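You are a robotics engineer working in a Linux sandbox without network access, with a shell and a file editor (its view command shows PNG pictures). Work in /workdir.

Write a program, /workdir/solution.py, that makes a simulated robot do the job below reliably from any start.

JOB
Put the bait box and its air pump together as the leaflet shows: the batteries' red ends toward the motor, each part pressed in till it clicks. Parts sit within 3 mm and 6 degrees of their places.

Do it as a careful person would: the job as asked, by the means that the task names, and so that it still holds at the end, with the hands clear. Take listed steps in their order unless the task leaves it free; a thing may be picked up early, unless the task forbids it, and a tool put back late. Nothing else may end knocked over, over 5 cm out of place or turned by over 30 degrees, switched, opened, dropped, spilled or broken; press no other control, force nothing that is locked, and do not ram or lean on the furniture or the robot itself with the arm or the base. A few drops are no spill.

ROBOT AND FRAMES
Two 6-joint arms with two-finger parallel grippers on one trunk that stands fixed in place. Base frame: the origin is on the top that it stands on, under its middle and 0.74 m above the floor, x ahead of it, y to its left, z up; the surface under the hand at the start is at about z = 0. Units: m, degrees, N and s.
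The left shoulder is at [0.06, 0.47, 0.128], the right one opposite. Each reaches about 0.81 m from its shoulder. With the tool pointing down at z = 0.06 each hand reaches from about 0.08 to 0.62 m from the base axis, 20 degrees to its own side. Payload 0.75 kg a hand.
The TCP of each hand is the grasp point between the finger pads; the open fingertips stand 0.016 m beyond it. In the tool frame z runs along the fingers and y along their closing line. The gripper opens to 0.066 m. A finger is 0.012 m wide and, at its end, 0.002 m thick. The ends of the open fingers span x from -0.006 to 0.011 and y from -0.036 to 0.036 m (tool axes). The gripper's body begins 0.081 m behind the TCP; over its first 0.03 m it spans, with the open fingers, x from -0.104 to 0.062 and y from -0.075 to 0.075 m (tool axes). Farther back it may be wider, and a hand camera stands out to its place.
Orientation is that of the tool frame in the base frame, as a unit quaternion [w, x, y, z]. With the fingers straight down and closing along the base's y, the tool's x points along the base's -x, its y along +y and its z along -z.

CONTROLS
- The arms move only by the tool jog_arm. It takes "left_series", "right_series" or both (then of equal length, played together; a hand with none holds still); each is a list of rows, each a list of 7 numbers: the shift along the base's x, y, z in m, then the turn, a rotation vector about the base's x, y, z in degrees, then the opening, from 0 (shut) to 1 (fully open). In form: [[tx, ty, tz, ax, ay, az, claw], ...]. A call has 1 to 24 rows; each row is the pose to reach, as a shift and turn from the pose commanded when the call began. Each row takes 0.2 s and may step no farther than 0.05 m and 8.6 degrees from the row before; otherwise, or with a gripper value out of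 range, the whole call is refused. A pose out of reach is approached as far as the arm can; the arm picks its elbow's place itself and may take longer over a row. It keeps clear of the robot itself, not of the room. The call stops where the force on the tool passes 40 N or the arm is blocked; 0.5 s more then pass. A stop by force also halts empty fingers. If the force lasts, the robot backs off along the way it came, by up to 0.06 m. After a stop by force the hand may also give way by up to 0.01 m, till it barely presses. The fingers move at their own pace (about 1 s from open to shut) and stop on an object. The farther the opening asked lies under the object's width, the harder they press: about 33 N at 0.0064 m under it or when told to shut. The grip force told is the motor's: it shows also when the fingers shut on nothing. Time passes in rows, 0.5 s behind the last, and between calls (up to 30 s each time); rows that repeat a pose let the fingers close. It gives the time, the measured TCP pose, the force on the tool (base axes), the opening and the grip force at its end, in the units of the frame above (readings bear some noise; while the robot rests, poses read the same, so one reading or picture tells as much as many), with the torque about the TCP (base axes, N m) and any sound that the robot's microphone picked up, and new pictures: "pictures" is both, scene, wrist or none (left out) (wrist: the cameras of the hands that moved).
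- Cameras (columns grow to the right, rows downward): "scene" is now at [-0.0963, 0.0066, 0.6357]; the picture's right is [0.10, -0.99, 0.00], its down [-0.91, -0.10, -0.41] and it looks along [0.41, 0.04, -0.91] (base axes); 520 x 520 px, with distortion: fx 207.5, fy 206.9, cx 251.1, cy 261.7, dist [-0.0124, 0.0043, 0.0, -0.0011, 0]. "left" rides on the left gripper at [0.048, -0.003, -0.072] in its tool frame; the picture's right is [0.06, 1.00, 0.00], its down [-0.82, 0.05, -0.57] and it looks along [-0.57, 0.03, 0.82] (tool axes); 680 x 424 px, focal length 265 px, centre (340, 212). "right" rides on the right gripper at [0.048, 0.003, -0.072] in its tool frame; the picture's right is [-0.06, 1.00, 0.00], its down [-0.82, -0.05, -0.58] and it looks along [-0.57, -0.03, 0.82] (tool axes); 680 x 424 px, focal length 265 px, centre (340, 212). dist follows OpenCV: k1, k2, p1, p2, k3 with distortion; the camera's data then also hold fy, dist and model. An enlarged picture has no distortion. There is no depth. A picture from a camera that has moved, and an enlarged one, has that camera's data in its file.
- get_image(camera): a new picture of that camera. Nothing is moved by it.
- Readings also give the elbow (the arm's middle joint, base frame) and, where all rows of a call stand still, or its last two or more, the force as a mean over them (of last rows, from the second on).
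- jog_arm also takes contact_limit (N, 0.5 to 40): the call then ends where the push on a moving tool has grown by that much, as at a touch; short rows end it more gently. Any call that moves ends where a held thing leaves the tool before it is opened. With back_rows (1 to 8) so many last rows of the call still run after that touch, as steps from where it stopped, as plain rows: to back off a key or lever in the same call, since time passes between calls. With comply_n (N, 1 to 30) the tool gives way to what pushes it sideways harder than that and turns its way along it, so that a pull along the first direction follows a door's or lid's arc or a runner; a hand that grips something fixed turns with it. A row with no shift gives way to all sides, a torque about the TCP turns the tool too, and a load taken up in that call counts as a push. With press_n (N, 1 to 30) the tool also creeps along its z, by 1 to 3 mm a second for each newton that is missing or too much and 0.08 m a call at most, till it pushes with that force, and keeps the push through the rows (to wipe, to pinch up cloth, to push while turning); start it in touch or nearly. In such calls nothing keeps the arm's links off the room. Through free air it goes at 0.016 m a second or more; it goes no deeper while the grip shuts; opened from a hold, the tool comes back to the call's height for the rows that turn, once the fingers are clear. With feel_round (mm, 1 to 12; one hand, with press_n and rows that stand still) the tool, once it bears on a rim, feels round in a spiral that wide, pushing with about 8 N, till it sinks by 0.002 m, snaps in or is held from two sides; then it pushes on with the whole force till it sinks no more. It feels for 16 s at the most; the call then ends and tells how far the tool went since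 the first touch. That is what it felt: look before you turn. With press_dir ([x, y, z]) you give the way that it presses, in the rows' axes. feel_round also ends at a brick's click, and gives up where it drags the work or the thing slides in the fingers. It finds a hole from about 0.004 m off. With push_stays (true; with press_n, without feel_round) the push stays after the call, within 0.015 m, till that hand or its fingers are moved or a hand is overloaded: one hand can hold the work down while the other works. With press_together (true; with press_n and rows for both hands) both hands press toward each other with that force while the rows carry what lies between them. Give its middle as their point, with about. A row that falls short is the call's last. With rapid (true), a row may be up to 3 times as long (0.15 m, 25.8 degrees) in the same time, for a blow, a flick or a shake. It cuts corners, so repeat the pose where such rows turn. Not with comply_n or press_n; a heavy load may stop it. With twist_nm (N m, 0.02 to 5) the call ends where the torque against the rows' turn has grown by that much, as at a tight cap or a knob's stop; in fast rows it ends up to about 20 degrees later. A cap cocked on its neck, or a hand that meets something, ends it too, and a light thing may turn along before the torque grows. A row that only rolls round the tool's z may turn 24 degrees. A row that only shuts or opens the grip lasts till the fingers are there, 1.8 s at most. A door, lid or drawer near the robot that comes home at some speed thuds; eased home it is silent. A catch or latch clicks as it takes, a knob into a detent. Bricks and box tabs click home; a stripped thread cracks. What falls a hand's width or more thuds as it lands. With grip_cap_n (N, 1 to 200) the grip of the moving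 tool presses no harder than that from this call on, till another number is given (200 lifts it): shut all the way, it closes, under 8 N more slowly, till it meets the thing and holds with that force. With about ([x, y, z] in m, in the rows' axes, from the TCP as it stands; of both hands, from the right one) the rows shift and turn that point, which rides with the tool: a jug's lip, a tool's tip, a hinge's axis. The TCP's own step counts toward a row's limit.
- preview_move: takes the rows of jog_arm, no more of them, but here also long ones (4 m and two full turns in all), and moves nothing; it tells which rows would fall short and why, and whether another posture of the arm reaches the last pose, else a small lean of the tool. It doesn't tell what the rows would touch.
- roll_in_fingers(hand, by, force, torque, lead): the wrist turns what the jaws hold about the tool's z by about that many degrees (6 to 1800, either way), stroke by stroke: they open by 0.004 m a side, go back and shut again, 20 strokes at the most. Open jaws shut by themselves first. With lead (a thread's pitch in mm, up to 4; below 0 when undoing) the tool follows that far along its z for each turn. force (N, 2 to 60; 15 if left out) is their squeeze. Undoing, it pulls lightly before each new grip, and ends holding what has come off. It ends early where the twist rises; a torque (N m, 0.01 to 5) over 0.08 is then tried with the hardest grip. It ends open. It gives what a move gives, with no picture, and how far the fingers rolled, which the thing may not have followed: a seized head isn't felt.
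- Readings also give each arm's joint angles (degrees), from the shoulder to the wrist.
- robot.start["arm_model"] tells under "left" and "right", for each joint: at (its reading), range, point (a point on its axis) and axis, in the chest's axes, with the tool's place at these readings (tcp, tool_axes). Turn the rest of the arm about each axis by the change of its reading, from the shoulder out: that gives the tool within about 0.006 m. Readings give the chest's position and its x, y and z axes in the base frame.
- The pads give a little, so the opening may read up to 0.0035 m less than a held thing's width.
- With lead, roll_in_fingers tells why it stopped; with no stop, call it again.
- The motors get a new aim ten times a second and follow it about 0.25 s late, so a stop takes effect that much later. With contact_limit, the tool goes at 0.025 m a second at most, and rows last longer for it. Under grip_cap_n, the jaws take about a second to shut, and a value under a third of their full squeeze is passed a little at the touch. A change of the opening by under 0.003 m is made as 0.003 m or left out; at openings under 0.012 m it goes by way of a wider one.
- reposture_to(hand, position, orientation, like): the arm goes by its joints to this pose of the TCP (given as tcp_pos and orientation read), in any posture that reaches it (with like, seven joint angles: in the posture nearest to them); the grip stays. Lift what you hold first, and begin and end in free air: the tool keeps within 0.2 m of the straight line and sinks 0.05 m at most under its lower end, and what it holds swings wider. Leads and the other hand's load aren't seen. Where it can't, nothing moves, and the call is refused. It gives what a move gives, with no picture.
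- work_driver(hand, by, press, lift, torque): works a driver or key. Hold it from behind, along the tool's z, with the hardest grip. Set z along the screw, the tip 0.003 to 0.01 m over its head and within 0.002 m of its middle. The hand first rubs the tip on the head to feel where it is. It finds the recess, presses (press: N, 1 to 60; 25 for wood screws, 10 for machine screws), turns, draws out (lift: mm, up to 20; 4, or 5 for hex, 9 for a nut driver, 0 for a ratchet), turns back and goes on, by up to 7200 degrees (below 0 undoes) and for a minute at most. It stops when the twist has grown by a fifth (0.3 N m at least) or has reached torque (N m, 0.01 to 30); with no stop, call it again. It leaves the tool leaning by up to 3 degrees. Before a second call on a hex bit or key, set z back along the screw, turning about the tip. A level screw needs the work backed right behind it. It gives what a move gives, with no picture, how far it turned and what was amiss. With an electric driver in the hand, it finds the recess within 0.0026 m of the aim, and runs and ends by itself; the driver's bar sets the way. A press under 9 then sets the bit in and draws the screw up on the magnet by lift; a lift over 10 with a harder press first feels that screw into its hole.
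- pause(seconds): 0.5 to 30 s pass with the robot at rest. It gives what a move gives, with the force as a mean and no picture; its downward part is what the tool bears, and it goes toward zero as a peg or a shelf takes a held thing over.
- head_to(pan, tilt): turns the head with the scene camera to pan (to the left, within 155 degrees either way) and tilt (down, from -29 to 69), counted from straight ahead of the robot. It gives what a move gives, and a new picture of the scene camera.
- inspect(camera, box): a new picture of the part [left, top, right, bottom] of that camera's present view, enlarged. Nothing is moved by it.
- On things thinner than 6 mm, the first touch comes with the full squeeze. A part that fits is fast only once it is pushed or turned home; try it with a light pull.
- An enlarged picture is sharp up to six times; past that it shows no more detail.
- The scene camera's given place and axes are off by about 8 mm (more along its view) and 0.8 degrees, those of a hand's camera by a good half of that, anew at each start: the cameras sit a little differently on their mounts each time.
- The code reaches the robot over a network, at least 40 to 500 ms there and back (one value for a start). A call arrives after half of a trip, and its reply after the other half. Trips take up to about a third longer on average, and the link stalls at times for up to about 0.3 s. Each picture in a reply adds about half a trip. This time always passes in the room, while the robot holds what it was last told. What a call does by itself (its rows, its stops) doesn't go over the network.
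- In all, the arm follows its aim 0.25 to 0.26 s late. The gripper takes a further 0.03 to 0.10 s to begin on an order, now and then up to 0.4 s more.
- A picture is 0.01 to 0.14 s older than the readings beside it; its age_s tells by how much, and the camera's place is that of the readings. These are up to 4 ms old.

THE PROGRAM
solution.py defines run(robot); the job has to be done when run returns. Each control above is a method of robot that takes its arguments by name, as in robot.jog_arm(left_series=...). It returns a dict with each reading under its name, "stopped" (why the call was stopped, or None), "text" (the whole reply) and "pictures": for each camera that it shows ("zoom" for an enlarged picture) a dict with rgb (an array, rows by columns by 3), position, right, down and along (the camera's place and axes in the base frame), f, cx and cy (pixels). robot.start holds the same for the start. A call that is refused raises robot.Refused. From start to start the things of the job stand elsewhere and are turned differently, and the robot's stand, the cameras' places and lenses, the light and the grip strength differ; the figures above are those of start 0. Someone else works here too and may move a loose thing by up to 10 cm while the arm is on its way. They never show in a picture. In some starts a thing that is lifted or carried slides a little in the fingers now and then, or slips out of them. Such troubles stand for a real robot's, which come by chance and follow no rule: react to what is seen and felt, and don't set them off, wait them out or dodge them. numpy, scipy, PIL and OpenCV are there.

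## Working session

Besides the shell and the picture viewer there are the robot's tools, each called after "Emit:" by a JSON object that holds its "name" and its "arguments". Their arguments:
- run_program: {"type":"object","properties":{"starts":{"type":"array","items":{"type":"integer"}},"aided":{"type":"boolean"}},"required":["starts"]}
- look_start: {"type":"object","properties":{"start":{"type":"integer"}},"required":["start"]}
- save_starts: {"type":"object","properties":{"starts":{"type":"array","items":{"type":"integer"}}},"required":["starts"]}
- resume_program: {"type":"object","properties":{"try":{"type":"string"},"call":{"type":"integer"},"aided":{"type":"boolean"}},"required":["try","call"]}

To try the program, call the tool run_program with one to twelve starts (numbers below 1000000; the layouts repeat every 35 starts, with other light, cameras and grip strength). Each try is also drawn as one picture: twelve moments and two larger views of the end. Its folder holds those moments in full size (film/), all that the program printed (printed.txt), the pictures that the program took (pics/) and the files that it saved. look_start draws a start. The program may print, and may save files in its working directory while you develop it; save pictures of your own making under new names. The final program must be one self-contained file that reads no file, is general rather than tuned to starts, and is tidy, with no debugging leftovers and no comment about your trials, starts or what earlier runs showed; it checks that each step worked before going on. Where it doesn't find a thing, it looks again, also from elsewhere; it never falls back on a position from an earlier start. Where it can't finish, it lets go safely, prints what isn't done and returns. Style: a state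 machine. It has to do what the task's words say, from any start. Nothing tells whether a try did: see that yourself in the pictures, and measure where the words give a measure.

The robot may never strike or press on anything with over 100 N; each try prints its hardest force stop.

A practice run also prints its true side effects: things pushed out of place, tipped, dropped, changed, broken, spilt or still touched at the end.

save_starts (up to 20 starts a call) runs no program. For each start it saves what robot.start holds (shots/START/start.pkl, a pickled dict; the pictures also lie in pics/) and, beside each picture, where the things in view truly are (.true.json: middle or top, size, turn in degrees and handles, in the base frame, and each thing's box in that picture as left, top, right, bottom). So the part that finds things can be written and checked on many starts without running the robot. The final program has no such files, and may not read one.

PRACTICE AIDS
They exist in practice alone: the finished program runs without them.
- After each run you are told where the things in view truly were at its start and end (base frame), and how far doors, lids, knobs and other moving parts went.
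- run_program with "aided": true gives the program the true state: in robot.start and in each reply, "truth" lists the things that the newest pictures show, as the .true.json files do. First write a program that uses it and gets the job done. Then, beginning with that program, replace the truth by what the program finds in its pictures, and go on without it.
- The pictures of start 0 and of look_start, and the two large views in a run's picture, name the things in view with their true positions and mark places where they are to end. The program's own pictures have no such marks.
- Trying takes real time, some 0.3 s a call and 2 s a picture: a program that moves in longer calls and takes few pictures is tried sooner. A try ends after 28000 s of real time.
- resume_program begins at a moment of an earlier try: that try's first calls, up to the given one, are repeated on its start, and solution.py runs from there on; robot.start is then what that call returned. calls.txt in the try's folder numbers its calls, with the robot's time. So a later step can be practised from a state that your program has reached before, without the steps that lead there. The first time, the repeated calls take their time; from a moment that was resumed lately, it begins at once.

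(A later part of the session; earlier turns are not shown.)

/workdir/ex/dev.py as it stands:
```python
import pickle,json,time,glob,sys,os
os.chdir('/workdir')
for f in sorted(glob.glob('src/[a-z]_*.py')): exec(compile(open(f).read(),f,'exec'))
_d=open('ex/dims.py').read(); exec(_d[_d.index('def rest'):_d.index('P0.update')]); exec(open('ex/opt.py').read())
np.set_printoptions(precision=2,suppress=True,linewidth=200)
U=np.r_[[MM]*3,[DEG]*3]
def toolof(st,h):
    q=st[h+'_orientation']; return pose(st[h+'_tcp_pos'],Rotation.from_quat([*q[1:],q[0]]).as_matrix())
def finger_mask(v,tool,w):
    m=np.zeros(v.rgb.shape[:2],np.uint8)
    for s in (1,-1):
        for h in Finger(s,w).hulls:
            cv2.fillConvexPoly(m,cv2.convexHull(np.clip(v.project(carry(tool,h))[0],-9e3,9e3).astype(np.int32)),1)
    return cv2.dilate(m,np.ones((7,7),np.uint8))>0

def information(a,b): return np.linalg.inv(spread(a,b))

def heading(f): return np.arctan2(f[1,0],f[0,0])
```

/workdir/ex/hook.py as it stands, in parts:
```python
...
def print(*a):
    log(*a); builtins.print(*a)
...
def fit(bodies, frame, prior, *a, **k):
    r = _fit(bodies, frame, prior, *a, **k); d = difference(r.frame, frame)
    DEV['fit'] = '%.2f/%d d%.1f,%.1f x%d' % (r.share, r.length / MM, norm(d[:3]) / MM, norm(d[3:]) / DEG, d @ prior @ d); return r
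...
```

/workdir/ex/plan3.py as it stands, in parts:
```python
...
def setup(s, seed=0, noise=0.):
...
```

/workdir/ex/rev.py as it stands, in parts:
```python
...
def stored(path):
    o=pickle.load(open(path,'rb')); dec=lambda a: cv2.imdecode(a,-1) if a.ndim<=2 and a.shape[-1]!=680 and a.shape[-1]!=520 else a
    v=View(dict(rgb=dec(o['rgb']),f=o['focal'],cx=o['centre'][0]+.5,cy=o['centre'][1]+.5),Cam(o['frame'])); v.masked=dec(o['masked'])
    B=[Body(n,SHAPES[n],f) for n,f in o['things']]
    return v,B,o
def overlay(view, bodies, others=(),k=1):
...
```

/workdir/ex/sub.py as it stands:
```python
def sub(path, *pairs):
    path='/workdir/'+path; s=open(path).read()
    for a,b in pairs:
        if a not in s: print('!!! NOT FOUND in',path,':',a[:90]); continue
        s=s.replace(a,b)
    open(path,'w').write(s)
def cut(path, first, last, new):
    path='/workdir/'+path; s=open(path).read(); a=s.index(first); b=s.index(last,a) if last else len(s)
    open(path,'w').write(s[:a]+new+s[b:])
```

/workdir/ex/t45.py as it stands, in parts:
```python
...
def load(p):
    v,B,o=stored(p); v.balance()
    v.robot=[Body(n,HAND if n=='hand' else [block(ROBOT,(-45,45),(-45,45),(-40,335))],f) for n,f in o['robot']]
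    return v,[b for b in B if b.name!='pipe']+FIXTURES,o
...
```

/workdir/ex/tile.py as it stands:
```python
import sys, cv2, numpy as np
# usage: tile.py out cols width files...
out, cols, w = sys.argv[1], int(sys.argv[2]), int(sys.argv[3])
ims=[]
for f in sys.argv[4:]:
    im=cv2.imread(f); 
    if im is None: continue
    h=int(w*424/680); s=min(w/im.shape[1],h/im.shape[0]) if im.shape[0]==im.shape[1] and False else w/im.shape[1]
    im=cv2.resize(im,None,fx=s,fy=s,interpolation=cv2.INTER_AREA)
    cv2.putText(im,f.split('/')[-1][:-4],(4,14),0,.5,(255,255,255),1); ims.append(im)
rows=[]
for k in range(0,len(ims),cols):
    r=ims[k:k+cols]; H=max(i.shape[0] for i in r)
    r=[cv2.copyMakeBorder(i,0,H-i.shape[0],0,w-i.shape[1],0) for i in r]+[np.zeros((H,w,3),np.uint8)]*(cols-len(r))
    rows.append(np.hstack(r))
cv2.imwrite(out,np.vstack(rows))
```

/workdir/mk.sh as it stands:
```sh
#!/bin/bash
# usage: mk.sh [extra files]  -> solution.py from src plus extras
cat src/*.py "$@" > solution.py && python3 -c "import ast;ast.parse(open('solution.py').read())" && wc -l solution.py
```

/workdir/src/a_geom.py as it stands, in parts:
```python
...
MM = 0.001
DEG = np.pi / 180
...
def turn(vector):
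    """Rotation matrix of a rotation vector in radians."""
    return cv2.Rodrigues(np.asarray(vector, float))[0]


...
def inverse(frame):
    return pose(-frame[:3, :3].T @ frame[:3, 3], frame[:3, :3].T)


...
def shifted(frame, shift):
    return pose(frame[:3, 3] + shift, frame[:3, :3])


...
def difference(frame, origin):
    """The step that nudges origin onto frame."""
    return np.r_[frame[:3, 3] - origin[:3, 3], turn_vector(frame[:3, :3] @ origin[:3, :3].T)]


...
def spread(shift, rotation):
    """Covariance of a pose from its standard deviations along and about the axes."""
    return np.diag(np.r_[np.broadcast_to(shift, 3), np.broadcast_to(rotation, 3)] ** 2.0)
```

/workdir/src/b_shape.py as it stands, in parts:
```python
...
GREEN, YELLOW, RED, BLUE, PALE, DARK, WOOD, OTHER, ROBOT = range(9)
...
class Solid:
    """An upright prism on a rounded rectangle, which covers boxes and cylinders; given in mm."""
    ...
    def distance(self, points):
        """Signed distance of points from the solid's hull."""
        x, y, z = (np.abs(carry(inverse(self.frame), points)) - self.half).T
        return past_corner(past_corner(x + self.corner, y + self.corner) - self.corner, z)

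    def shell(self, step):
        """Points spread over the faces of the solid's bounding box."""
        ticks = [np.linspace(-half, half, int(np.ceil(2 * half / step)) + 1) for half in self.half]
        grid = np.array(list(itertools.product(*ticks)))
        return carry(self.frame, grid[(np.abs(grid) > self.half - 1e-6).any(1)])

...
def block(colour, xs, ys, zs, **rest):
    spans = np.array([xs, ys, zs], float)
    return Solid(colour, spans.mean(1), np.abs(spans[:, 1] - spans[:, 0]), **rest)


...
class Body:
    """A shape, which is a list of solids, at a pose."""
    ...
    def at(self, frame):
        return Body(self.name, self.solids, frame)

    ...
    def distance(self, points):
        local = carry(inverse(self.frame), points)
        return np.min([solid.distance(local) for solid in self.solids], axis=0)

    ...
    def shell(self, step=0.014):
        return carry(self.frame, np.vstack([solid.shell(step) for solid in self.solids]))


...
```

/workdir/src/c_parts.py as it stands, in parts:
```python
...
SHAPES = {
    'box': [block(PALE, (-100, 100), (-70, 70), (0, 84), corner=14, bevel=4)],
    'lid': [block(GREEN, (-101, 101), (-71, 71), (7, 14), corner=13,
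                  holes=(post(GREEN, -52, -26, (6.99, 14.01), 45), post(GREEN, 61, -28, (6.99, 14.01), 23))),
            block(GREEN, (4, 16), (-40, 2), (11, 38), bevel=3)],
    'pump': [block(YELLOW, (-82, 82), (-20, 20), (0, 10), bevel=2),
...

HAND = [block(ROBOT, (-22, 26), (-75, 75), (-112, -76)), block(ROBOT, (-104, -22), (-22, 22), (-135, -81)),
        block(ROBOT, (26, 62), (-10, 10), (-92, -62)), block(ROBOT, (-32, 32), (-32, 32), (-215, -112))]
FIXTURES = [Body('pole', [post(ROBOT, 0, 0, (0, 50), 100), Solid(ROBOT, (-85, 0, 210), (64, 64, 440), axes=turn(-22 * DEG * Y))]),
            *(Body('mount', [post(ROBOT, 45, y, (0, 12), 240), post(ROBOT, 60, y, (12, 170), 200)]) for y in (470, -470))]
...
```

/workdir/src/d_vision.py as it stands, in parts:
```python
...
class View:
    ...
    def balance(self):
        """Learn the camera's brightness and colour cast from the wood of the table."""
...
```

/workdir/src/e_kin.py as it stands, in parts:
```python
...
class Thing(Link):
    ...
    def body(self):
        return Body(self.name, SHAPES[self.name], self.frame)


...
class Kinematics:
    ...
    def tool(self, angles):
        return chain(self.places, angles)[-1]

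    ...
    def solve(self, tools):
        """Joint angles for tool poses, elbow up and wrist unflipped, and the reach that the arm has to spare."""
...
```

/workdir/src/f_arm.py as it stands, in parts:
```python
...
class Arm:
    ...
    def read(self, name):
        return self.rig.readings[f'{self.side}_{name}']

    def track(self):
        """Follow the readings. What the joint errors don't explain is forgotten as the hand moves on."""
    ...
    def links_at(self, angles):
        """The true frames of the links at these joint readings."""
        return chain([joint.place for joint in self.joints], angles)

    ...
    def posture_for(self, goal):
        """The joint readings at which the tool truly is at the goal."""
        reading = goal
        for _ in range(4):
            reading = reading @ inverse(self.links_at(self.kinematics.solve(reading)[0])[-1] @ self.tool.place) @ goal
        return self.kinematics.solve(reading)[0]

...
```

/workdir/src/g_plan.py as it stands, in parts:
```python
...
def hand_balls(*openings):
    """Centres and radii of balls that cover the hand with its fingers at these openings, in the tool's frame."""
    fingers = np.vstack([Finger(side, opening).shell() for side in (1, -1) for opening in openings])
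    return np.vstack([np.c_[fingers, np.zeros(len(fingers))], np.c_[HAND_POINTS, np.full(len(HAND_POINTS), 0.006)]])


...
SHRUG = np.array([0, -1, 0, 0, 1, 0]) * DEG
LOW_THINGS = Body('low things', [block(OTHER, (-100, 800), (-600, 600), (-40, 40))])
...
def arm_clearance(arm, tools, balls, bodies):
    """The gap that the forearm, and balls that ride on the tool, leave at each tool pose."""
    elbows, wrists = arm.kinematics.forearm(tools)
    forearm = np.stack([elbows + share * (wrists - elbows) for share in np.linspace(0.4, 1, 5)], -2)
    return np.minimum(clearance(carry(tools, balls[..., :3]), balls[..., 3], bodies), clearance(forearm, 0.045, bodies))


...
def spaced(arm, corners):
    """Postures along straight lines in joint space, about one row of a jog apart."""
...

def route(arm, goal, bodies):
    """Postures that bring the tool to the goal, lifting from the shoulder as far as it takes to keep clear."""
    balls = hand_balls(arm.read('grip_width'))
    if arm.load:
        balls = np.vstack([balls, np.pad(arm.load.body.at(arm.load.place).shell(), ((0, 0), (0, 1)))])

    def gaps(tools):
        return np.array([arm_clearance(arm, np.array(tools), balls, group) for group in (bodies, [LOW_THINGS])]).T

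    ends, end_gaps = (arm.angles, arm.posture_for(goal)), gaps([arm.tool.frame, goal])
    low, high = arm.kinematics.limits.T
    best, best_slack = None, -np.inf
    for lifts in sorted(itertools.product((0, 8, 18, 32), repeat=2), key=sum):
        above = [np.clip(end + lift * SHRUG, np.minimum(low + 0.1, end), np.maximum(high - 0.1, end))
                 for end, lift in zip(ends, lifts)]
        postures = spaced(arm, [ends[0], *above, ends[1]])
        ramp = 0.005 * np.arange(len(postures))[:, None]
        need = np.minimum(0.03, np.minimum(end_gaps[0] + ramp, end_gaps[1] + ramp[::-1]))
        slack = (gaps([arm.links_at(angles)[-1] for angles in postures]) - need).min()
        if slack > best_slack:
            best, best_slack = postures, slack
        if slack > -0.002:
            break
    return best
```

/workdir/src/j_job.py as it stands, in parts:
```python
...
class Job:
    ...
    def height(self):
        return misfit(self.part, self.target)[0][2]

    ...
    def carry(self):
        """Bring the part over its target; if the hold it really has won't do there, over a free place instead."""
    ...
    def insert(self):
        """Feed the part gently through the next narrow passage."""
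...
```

View /workdir/v/a.png

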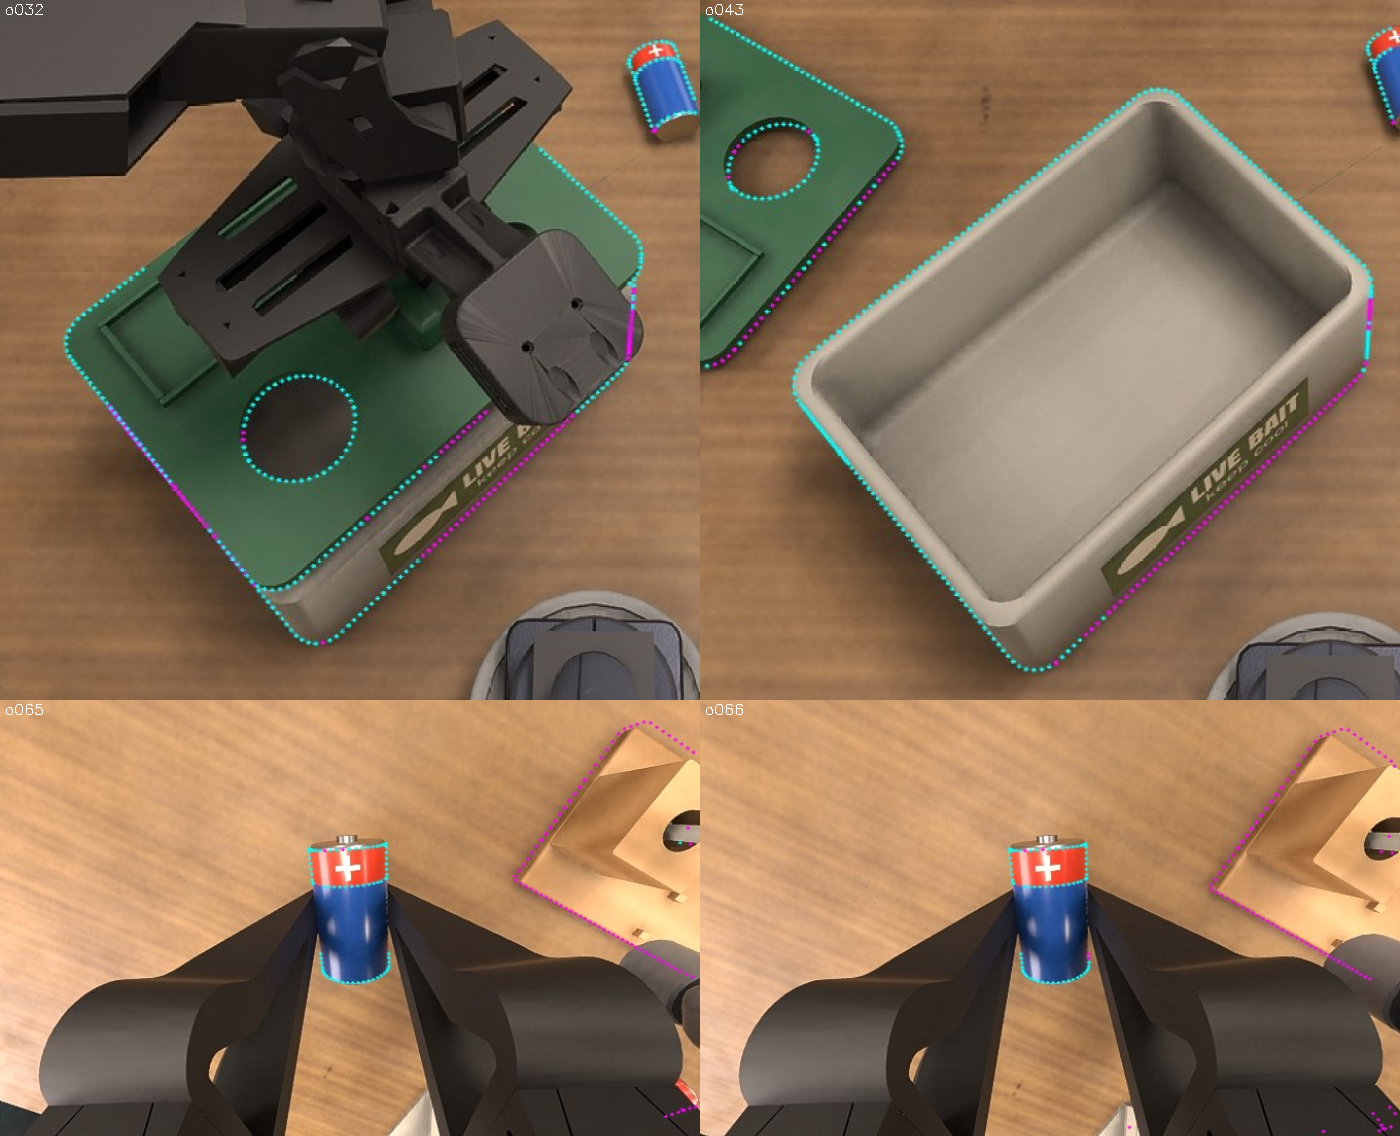

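```bash
cd /workdir && cat > ex/t47.py <<'EOF'
__name__='x'; exec(open('/workdir/ex/dev.py').read())
for n in (65,66,67):
    d=pickle.load(open('runs/019_start24/o%03d.pkl'%n,'rb')); tool,w=d['tools']['right']
    print(n,'tool',(tool[:3,3]/MM).round(),tool[:3,:3].round(2).tolist())
    for name,f in d['things']:
        if name in('pipe','battery'):
            print('  ',name,(f[:3,3]/MM).round(), 'in tool', (carry(inverse(tool)@f,np.array([[0,0,0],[0,-7,140],[0,73,140],[0,66,112]])*MM)/MM).round().tolist())
            if name=='pipe':
                for dz in (0,-.02,-.03,-.04,-.05):
                    b=hand_balls(w); g=Body('p',SHAPES['pipe'],f).distance(carry(shifted(tool,dz*Z),b[:,:3]))-b[:,3]; print('     gap',dz,round(g.min()/MM,1),(b[g.argmin()]/MM).round())
    print([ (t['name'],np.round(np.array(t['centre'])/MM).tolist(),t['yaw'],t['tilt']) for t in d['truth'] if t['name'] in('air pipe','battery')])
EOF
python3 ex/t47.py; grep -n "call 263" runs/019_start24/log.txt | cut -c200-600
```

```text
65 tool [ 425. -327.   88.] [[-0.84, -0.49, -0.22], [-0.47, 0.87, -0.15], [0.26, -0.02, -0.96]]
   battery [ 420. -330.   79.] in tool [[3.0, -0.0, 10.0], [42.0, 7.0, -125.0], [41.0, -73.0, -125.0], [34.0, -66.0, -98.0]]
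   battery [476. -49.  13.] in tool [[-194.0, 219.0, 20.0], [-163.0, 219.0, -117.0], [-97.0, 178.0, -98.0], [-110.0, 182.0, -73.0]]
   pipe [ 337. -217.    8.] in tool [[1.0, 141.0, 80.0], [38.0, 138.0, -55.0], [-29.0, 97.0, -69.0], [-30.0, 102.0, -40.0]]
     gap 0 13.6 [-22.  75. -76.   6.]
     gap -0.02 11.4 [-22.  75. -76.   6.]
     gap -0.03 11.2 [-22.  75. -94.   6.]
     gap -0.04 11.6 [-22.  75. -94.   6.]
     gap -0.05 11.4 [  -6.   75. -112.    6.]
[('battery', [419.0, -325.0, 80.0], -150.0, 1), ('battery', [474.0, -44.0, 13.0], 150.0, 0), ('air pipe', [363.0, -236.0, 76.0], -131.0, 4)]
66 tool [ 423. -324.   79.] [[-0.83, -0.51, -0.24], [-0.48, 0.86, -0.15], [0.29, -0.0, -0.96]]
   battery [ 418. -327.   70.] in tool [[3.0, -0.0, 10.0], [42.0, 7.0, -124.0], [42.0, -73.0, -124.0], [34.0, -66.0, -97.0]]
   battery [476. -49.  13.] in tool [[-196.0, 210.0, 9.0], [-162.0, 213.0, -127.0], [-96.0, 173.0, -107.0], [-110.0, 177.0, -82.0]]
   pipe [ 337. -217.    8.] in tool [[-1.0, 136.0, 73.0], [39.0, 135.0, -61.0], [-27.0, 93.0, -77.0], [-28.0, 98.0, -48.0]]
     gap 0 7.6 [-22.  75. -76.   6.]
     gap -0.02 8.2 [-22.  75. -94.   6.]
     gap -0.03 8.6 [-22.  75. -94.   6.]
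     gap -0.04 8.2 [  -6.   75. -112.    6.]
     gap -0.05 8.3 [  -6.   75. -112.    6.]
[('battery', [416.0, -322.0, 72.0], -150.0, 2), ('battery', [474.0, -44.0, 13.0], 150.0, 0), ('air pipe', [361.0, -238.0, 76.0], -135.0, 5)]
67 tool [ 441. -318.   86.] [[-0.83, -0.5, -0.24], [-0.48, 0.86, -0.14], [0.28, 0.0, -0.96]]
   battery [ 419. -330.   12.] in tool [[3.0, 0.0, 78.0], [42.0, 7.0, -56.0], [42.0, -73.0, -56.0], [34.0, -66.0, -29.0]]
   battery [476. -49.  13.] in tool [[-180.0, 216.0, 24.0], [-146.0, 219.0, -112.0], [-80.0, 179.0, -93.0], [-94.0, 182.0, -68.0]]
   pipe [ 337. -217.    8.] in tool [[16.0, 140.0, 86.0], [55.0, 140.0, -48.0], [-11.0, 99.0, -64.0], [-12.0, 103.0, -35.0]]
     gap 0 17.2 [ -6.  75. -76.   6.]
     gap -0.02 13.3 [ -6.  75. -76.   6.]
     gap -0.03 13.8 [ -6.  75. -76.   6.]
     gap -0.04 14.2 [ 10.  75. -94.   6.]
     gap -0.05 13.2 [  10.   75. -112.    6.]
[('battery', [426.0, -338.0, 13.0], -150.0, 67), ('battery', [474.0, -44.0, 13.0], 150.0, 0), ('air pipe', [368.0, -224.0, 77.0], -114.0, 3)]
s so far': '1, the hardest at 40 N', 'stopped in row 5 (right hand)': 'the force on the tool passed its limit at 40 N (the readings are from after the stop); the commanded pose is now the measured one'} F [0.6, -0.4, 0.3] w 0.0248
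```

```bash
cd /workdir && sed -i 's/for n in (65,66,67)/for n in (62,63,64)/' ex/t47.py && python3 ex/t47.py; python3 ex/tile.py v/a.png 2 700 runs/019_start24/o062.jpg runs/019_start24/o063.jpg runs/019_start24/o064.jpg runs/019_start24/o065.jpg
```

```text
62 tool [ 457. -184.   90.] [[-0.35, -0.93, -0.11], [-0.89, 0.36, -0.28], [0.31, 0.0, -0.95]]
   battery [ 449. -206.   13.] in tool [[-1.0, -1.0, 80.0], [42.0, 7.0, -53.0], [42.0, -73.0, -53.0], [33.0, -66.0, -27.0]]
   battery [476. -49.  13.] in tool [[-150.0, 31.0, 32.0], [-114.0, 31.0, -103.0], [-38.0, 42.0, -79.0], [-53.0, 41.0, -54.0]]
   pipe [ 337. -217.    8.] in tool [[46.0, 100.0, 101.0], [89.0, 100.0, -32.0], [62.0, 25.0, -37.0], [56.0, 33.0, -10.0]]
     gap 0 22.9 [ 62.  10. -62.   6.]
     gap -0.02 11.4 [ 62.  10. -62.   6.]
     gap -0.03 11.4 [ 62.  10. -62.   6.]
     gap -0.04 11.9 [ 62.  10. -62.   6.]
     gap -0.05 12.4 [ 62.  10. -62.   6.]
[('battery', [447.0, -201.0, 13.0], -111.0, 0), ('battery', [474.0, -44.0, 13.0], 150.0, 0), ('air pipe', [371.0, -213.0, 77.0], -91.0, 3)]
63 tool [ 453. -195.   51.] [[-0.34, -0.93, -0.1], [-0.9, 0.36, -0.25], [0.27, 0.0, -0.96]]
   battery [ 449. -206.   13.] in tool [[1.0, -1.0, 40.0], [38.0, 7.0, -95.0], [39.0, -73.0, -96.0], [31.0, -66.0, -69.0]]
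   battery [476. -49.  13.] in tool [[-150.0, 31.0, -2.0], [-119.0, 30.0, -139.0], [-43.0, 42.0, -118.0], [-57.0, 41.0, -93.0]]
   pipe [ 337. -217.    8.] in tool [[48.0, 100.0, 58.0], [86.0, 101.0, -77.0], [59.0, 26.0, -81.0], [54.0, 34.0, -53.0]]
     gap 0 8.4 [ 62.  10. -77.   6.]
     gap -0.02 9.3 [ 62.  10. -92.   6.]
     gap -0.03 10.1 [ 62.  10. -92.   6.]
     gap -0.04 10.8 [ 62.  10. -92.   6.]
     gap -0.05 13.7 [ 62.  10. -92.   6.]
[('battery', [447.0, -201.0, 13.0], -111.0, 0), ('battery', [474.0, -44.0, 13.0], 150.0, 0), ('air pipe', [371.0, -213.0, 77.0], -91.0, 3)]
64 tool [ 450. -201.   61.] [[-0.34, -0.93, -0.1], [-0.9, 0.36, -0.24], [0.26, 0.0, -0.97]]
   battery [ 448. -206.   53.] in tool [[3.0, -0.0, 9.0], [41.0, 7.0, -125.0], [41.0, -73.0, -125.0], [33.0, -66.0, -98.0]]
   battery [476. -49.  13.] in tool [[-159.0, 30.0, 7.0], [-129.0, 30.0, -130.0], [-52.0, 42.0, -109.0], [-66.0, 41.0, -84.0]]
   pipe [ 337. -217.    8.] in tool [[40.0, 100.0, 66.0], [77.0, 101.0, -69.0], [50.0, 26.0, -73.0], [45.0, 34.0, -45.0]]
     gap 0 10.4 [ 44.  10. -62.   6.]
     gap -0.02 8.8 [ 62.  10. -92.   6.]
     gap -0.03 9.0 [ 62.  10. -92.   6.]
     gap -0.04 9.8 [ 62.  10. -92.   6.]
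     gap -0.05 11.3 [ 62.  10. -92.   6.]
[('battery', [447.0, -201.0, 53.0], -111.0, 1), ('battery', [474.0, -44.0, 13.0], 150.0, 0), ('air pipe', [371.0, -213.0, 77.0], -91.0, 3)]
```

View /workdir/v/a.png

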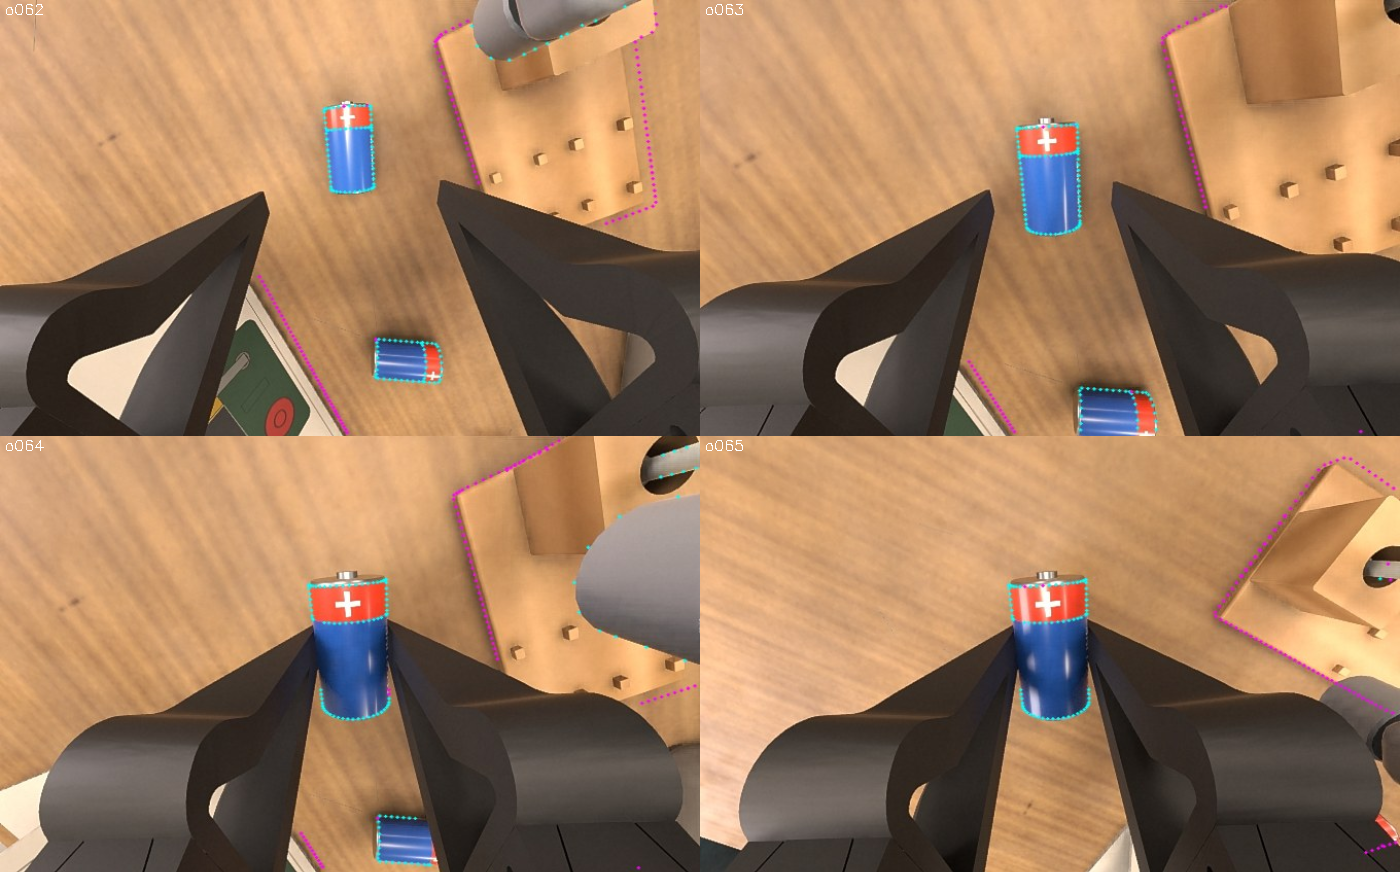

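```bash
cd /workdir && cat ex/t43.py; cat > ex/t48.py <<'EOF'
exec(open('/workdir/ex/plan3.py').read().split("if sys.argv[0]")[0])
job=setup(24); cell=job.cell; arm=job.rig.arms[1]
a,b=(pickle.load(open('runs/019_start24/o%03d.pkl'%n,'rb')) for n in (64,65))
B=[Body(n,SHAPES[n],f) for n,f in a['things'] if not(n=='battery' and f[2,3]>.03)]+FIXTURES
job.rig.readings['right_grip_width']=0.0248
t0=a['tools']['right'][0]; t1=b['tools']['right'][0]
for t in (t0,):
    job.rig.readings['right_tcp_pos']=t[:3,3]; job.rig.readings['right_orientation']=np.roll(Rotation.from_matrix(t[:3,:3]).as_quat(),1); arm.track()
    T=time.time(); P=route(arm,t1,B); print(time.time()-T)
    tools=np.array([arm.links_at(p)[-1] for p in P])
    print(np.c_[tools[:,:3,3]/MM,arm_clearance(arm,tools,hand_balls(.025),B)/MM].round())
EOF
./mk.sh; python3 ex/t48.py
```

```text
exec(open('/workdir/ex/plan3.py').read().split("if sys.argv[0]")[0])
def from_look(s,path):
    job=setup(s); o=pickle.load(open(path,'rb')); used=[]
    for n,f in o['things']:
        t=next(t for t in job.cell.things if t.name==n and t not in used); used.append(t)
        if n!='stand': print(n,(difference(f,t.frame)/U).round(0)) if n in('box','leaflet','lid') else 0; t.hang(None,f,spread(0,0))
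    return job
if sys.argv[0].endswith('t43.py'):
    job=from_look(int(sys.argv[1]),sys.argv[2]); print(play(job)); cell=job.cell; arms=job.rig.arms
    print('box take',effort(arms,HOLDS['box'],[cell.box.frame],cell.bodies(cell.box)).min((1,2)), effort(arms,HOLDS['box'],[cell.box.frame]).min((1,2)))
    for seat in SEATS['lid'][1][0]: print('lid put',effort(arms,HOLDS['lid'],[cell.box.frame@seat],cell.bodies(cell.lid)).min((1,2)),effort(arms,HOLDS['lid'],[cell.box.frame@seat]).min((1,2)))
1991 solution.py
0.18801331520080566
[[ 448. -221.   76.   -1.]
 [ 444. -242.   90.    2.]
 [ 438. -262.  104.   14.]
 [ 431. -282.  116.   17.]
 [ 423. -301.  128.   34.]
 [ 412. -320.  138.   40.]
 [ 401. -337.  148.   40.]
 [ 410. -334.  128.   40.]
 [ 418. -330.  108.   29.]
 [ 425. -327.   88.   14.]]
```

```bash
cd /workdir && cat > /tmp/e1.py <<'EOF'
import sys; sys.path.insert(0,'ex')
from sub import sub, cut
cut('src/g_plan.py','def route(',None,'''def ways_up(arm, angles):
    """Ways that lead up from a posture, straight at first and then from the shoulder, each with its height."""
    low, high = arm.kinematics.limits.T
    for rise, shrug in ((0, 0), (0, 8), (0, 18), (0, 32), (0.06, 0), (0.06, 18), (0.12, 0), (0.12, 18)):
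        above, spare = arm.kinematics.solve(shifted(arm.kinematics.tool(angles), rise * Z))
        if spare > 0.03 or not rise:
            corners = np.clip([above, above + shrug * SHRUG], np.minimum(low + 0.1, angles), np.maximum(high - 0.1, angles))
            yield rise + 0.006 * shrug, [angles, *corners]


def route(arm, goal, bodies):
    """Postures that bring the tool to the goal, going as high as it takes to keep clear."""
    balls = hand_balls(arm.read('grip_width'))
    if arm.load:
        balls = np.vstack([balls, np.pad(arm.load.body.at(arm.load.place).shell(), ((0, 0), (0, 1)))])

    def gaps(tools):
        return np.array([arm_clearance(arm, np.array(tools), balls, group) for group in (bodies, [LOW_THINGS])]).T

    end_gaps, best, best_slack = gaps([arm.tool.frame, goal]), None, -np.inf
    pairs = itertools.product(ways_up(arm, arm.angles), ways_up(arm, arm.posture_for(goal)))
    for (_, out), (_, back) in sorted(pairs, key=lambda pair: pair[0][0] + pair[1][0]):
        postures = spaced(arm, out + back[::-1])
        ramp = 0.004 * np.arange(len(postures))[:, None]
        need = np.minimum(0.03, np.minimum(end_gaps[0] + ramp, end_gaps[1] + ramp[::-1]))
        found = gaps([arm.links_at(angles)[-1] for angles in postures])
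        slack = ((found - need) / (np.maximum(need, 0) + 0.01)).min()
        if slack > best_slack:
            best, best_slack = postures, slack
        if slack > -0.12:
            break
    return best
''')
EOF
python3 /tmp/e1.py; ./mk.sh; python3 ex/t48.py
```

```text
1999 solution.py
0.2834305763244629
[[ 453. -199.   85.   16.]
 [ 455. -198.  109.   17.]
 [ 455. -198.  133.   18.]
 [ 453. -199.  157.   20.]
 [ 450. -201.  181.   29.]
 [ 450. -221.  178.   26.]
 [ 447. -241.  175.   25.]
 [ 442. -261.  171.   33.]
 [ 434. -280.  166.   40.]
 [ 425. -300.  161.   40.]
 [ 414. -319.  155.   40.]
 [ 401. -337.  148.   40.]
 [ 410. -334.  128.   40.]
 [ 418. -330.  108.   29.]
 [ 425. -327.   88.   14.]]
```

```bash
cd /workdir && cat ex/rev.py | head -30; cat > ex/t49.py <<'EOF'
__name__='x'; exec(open('/workdir/ex/dev.py').read())
outs=[]
for run,n,side in (('019_start22',32,'left'),('019_start24',51,'right'),('019_start22',63,'left'),('019_start24',58,'right')):
    d=pickle.load(open('runs/%s/o%03d.pkl'%(run,n),'rb')); im=cv2.imdecode(d['rgb'],1)[...,::-1].copy(); tool=d['tools'][side][0]
    def proj(p):
        l=carry(inverse(d['frame']),p); return l[:,:2]/l[:,2:]*d['focal']+d['centre']
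    cam=Solid(ROBOT,(57,0,-84),(46,46,30),axes=turn(-35*DEG*Y))
    for s,c in [(h,(0,255,255)) for h in HAND]+[(cam,(255,0,255))]:
        h=cv2.convexHull(proj(carry(tool,s.corners)).astype(np.int32)); cv2.polylines(im,[h],True,c,1)
    outs.append(cv2.resize(im,(700,700)))
cv2.imwrite('v/a.png',np.vstack([np.hstack(outs[:2]),np.hstack(outs[2:])]))
EOF
python3 ex/t49.py
```

```text
# helpers to replay stored looks
exec(open('/workdir/ex/dev.py').read())
def unpack(r): r=dict(r); r['pictures']={k:{**p,'rgb':cv2.imdecode(p['rgb'],-1)} for k,p in r['pictures'].items()}; return r
class Cam:
    colour_cast=0
    def __init__(s,f): s.frame=f
def stored(path):
    o=pickle.load(open(path,'rb')); dec=lambda a: cv2.imdecode(a,-1) if a.ndim<=2 and a.shape[-1]!=680 and a.shape[-1]!=520 else a
    v=View(dict(rgb=dec(o['rgb']),f=o['focal'],cx=o['centre'][0]+.5,cy=o['centre'][1]+.5),Cam(o['frame'])); v.masked=dec(o['masked'])
    B=[Body(n,SHAPES[n],f) for n,f in o['things']]
    return v,B,o
def overlay(view, bodies, others=(),k=1):
    im = cv2.resize(view.rgb,None,fx=k,fy=k,interpolation=cv2.INTER_CUBIC)
    for b in bodies:
        e = visible_edges(view, [b], [o for o in [*bodies, *others] if o is not b])
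        if len(e.points) == 0: continue
        pix, out, sc = e.projected(); off, s = e.candidates(5)
        ok = ((np.abs(off) < 2.2 * np.hypot(.5, .2 * MM * sc)[:, None]) & (s > .15)).any(1)
        for p, g in zip(pix, ok): cv2.circle(im, tuple(np.rint(((p+.5)*k-.5) * 8).astype(int)), 10, (0, 255, 255) if g else (255, 0, 255), -1, cv2.LINE_AA, 3)
    return im
```

View /workdir/v/a.png

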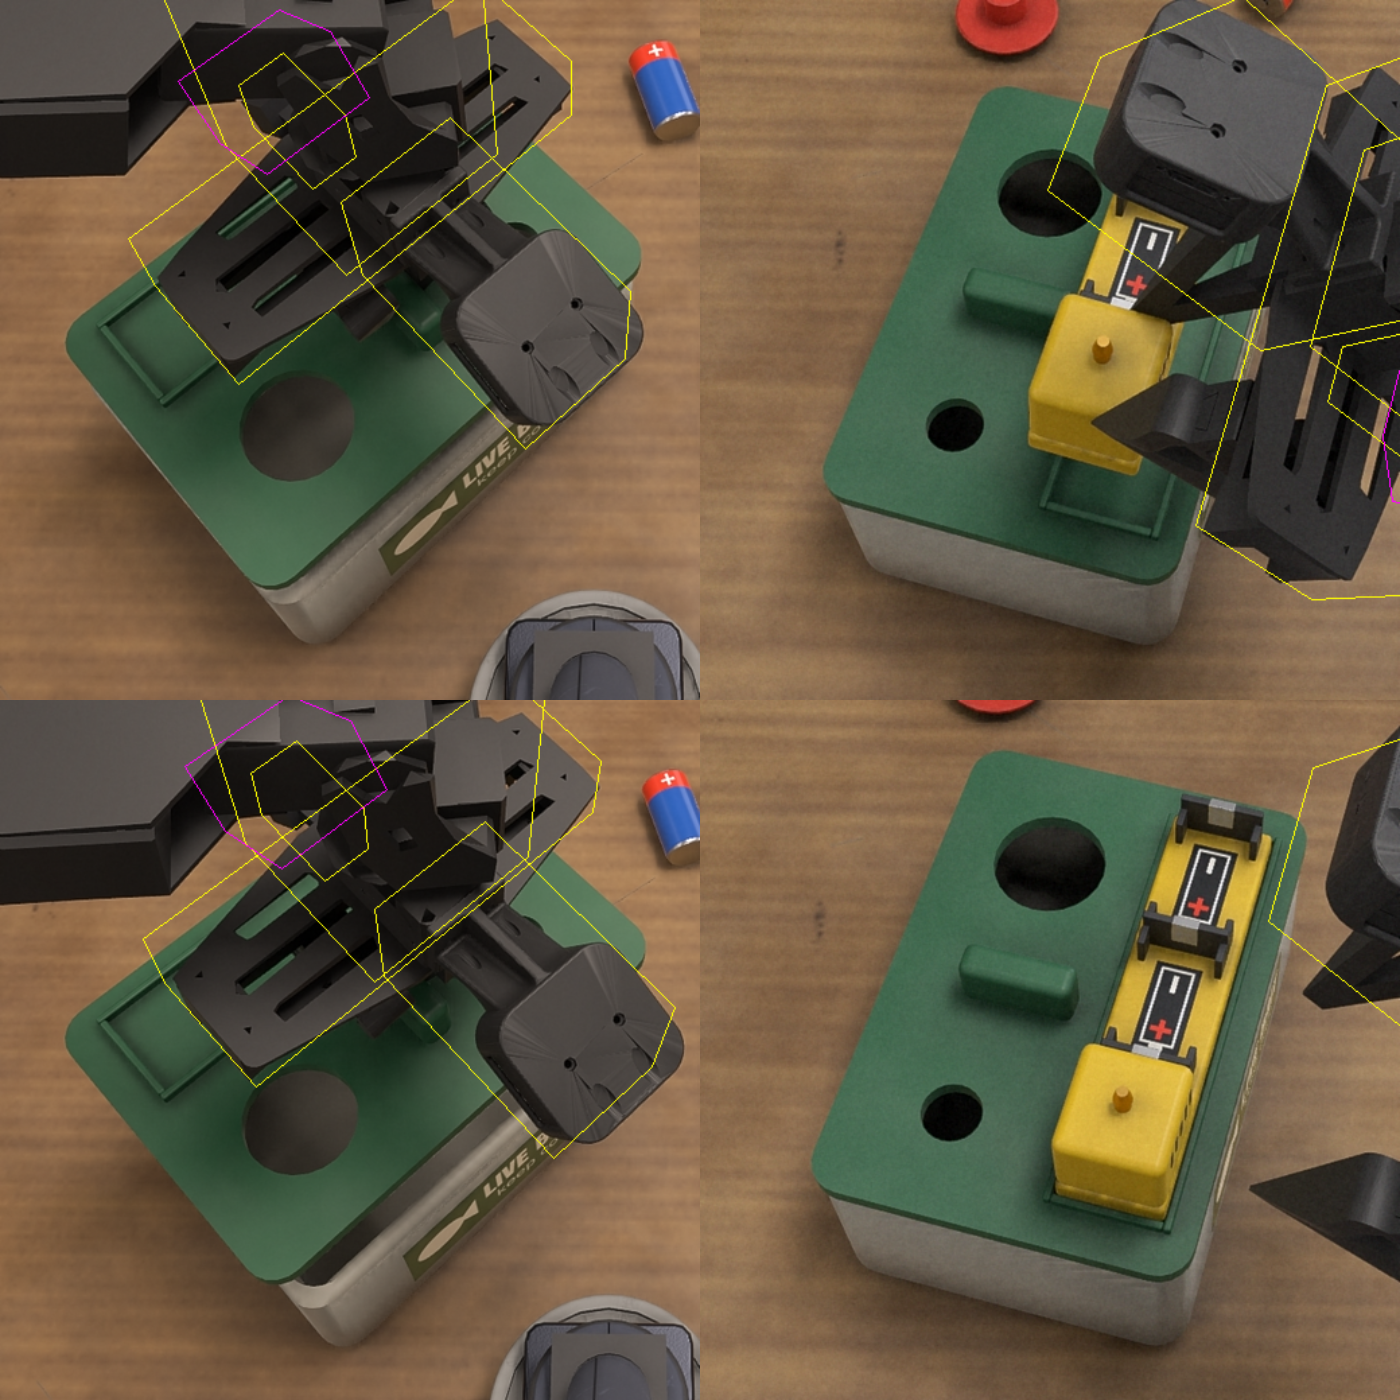

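```bash
cd /workdir && cat > /tmp/e1.py <<'EOF'
import sys; sys.path.insert(0,'ex')
from sub import sub, cut
sub('src/c_parts.py',("""    'box': [block(PALE, (-100, 100), (-70, 70), (0, 84), corner=14, bevel=4)],
""","""    'box': [block(PALE, (-100, 100), (-70, 70), (0, 84), corner=14, bevel=4),
            *(block(OTHER, (-66, 66), (68 * side, 70.2 * side), (0, 60), traced=False) for side in (1, -1))],
"""),
("block(ROBOT, (-104, -22), (-22, 22), (-135, -81))","block(ROBOT, (-106, -22), (-24, 24), (-137, -81))"))
EOF
python3 /tmp/e1.py; ./mk.sh; cat > ex/t50.py <<'EOF'
__name__='x'; exec(open('/workdir/ex/rev.py').read())
ims=[]
for n in (30,32,38,43,48,50,63,65):
    v,B,o=stored('runs/019_start22/o%03d.pkl'%n); v.balance()
    tool,w=o['tools']['left']; beam=[block(ROBOT,(-45,45),(-45,45),(-40,335))]
    v.robot=[Body(nm,HAND if nm=='hand' else beam,f) for nm,f in o['robot']]
    b=B[0]; r=fit([b],b.frame,np.linalg.inv(spread(1.5*MM,.5*DEG)),[v],B[1:]+FIXTURES); print(n,b.name,round(r.share,2),round(r.length/MM),(difference(r.frame,b.frame)/U).round(1))
    ims.append(cv2.resize(overlay(v,[b.at(r.frame)],B[1:]+FIXTURES),(480,480))[...,::-1])
cv2.imwrite('v/a.png',np.vstack([np.hstack(ims[:4]),np.hstack(ims[4:])]))
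EOF
python3 ex/t50.py
```

```text
2000 solution.py
30 box 0.74 120 [ 0.   0.5 -0.2 -0.2  0.   0. ]
32 box 0.3 69 [-0.1  0.5  0.1 -0.  -0.   0.1]
38 box 0.25 46 [-0.   0.5 -0.8 -0.4 -0.1  0.2]
43 box 0.9 608 [-0.1  0.   0.3  0.  -0.  -0. ]
48 box 0.44 137 [ 0.2  0.4 -0.2 -0.5  0.1 -0.2]
50 box 0.43 85 [ 0.3  1.1  0.3 -0.1 -0.1  0.4]
63 box 1.0 73 [ 0.1  0.5  0.1  0.   0.  -0.1]
65 box 0.88 73 [-0.1 -0.   0.4  0.2  0.1 -0.2]
```

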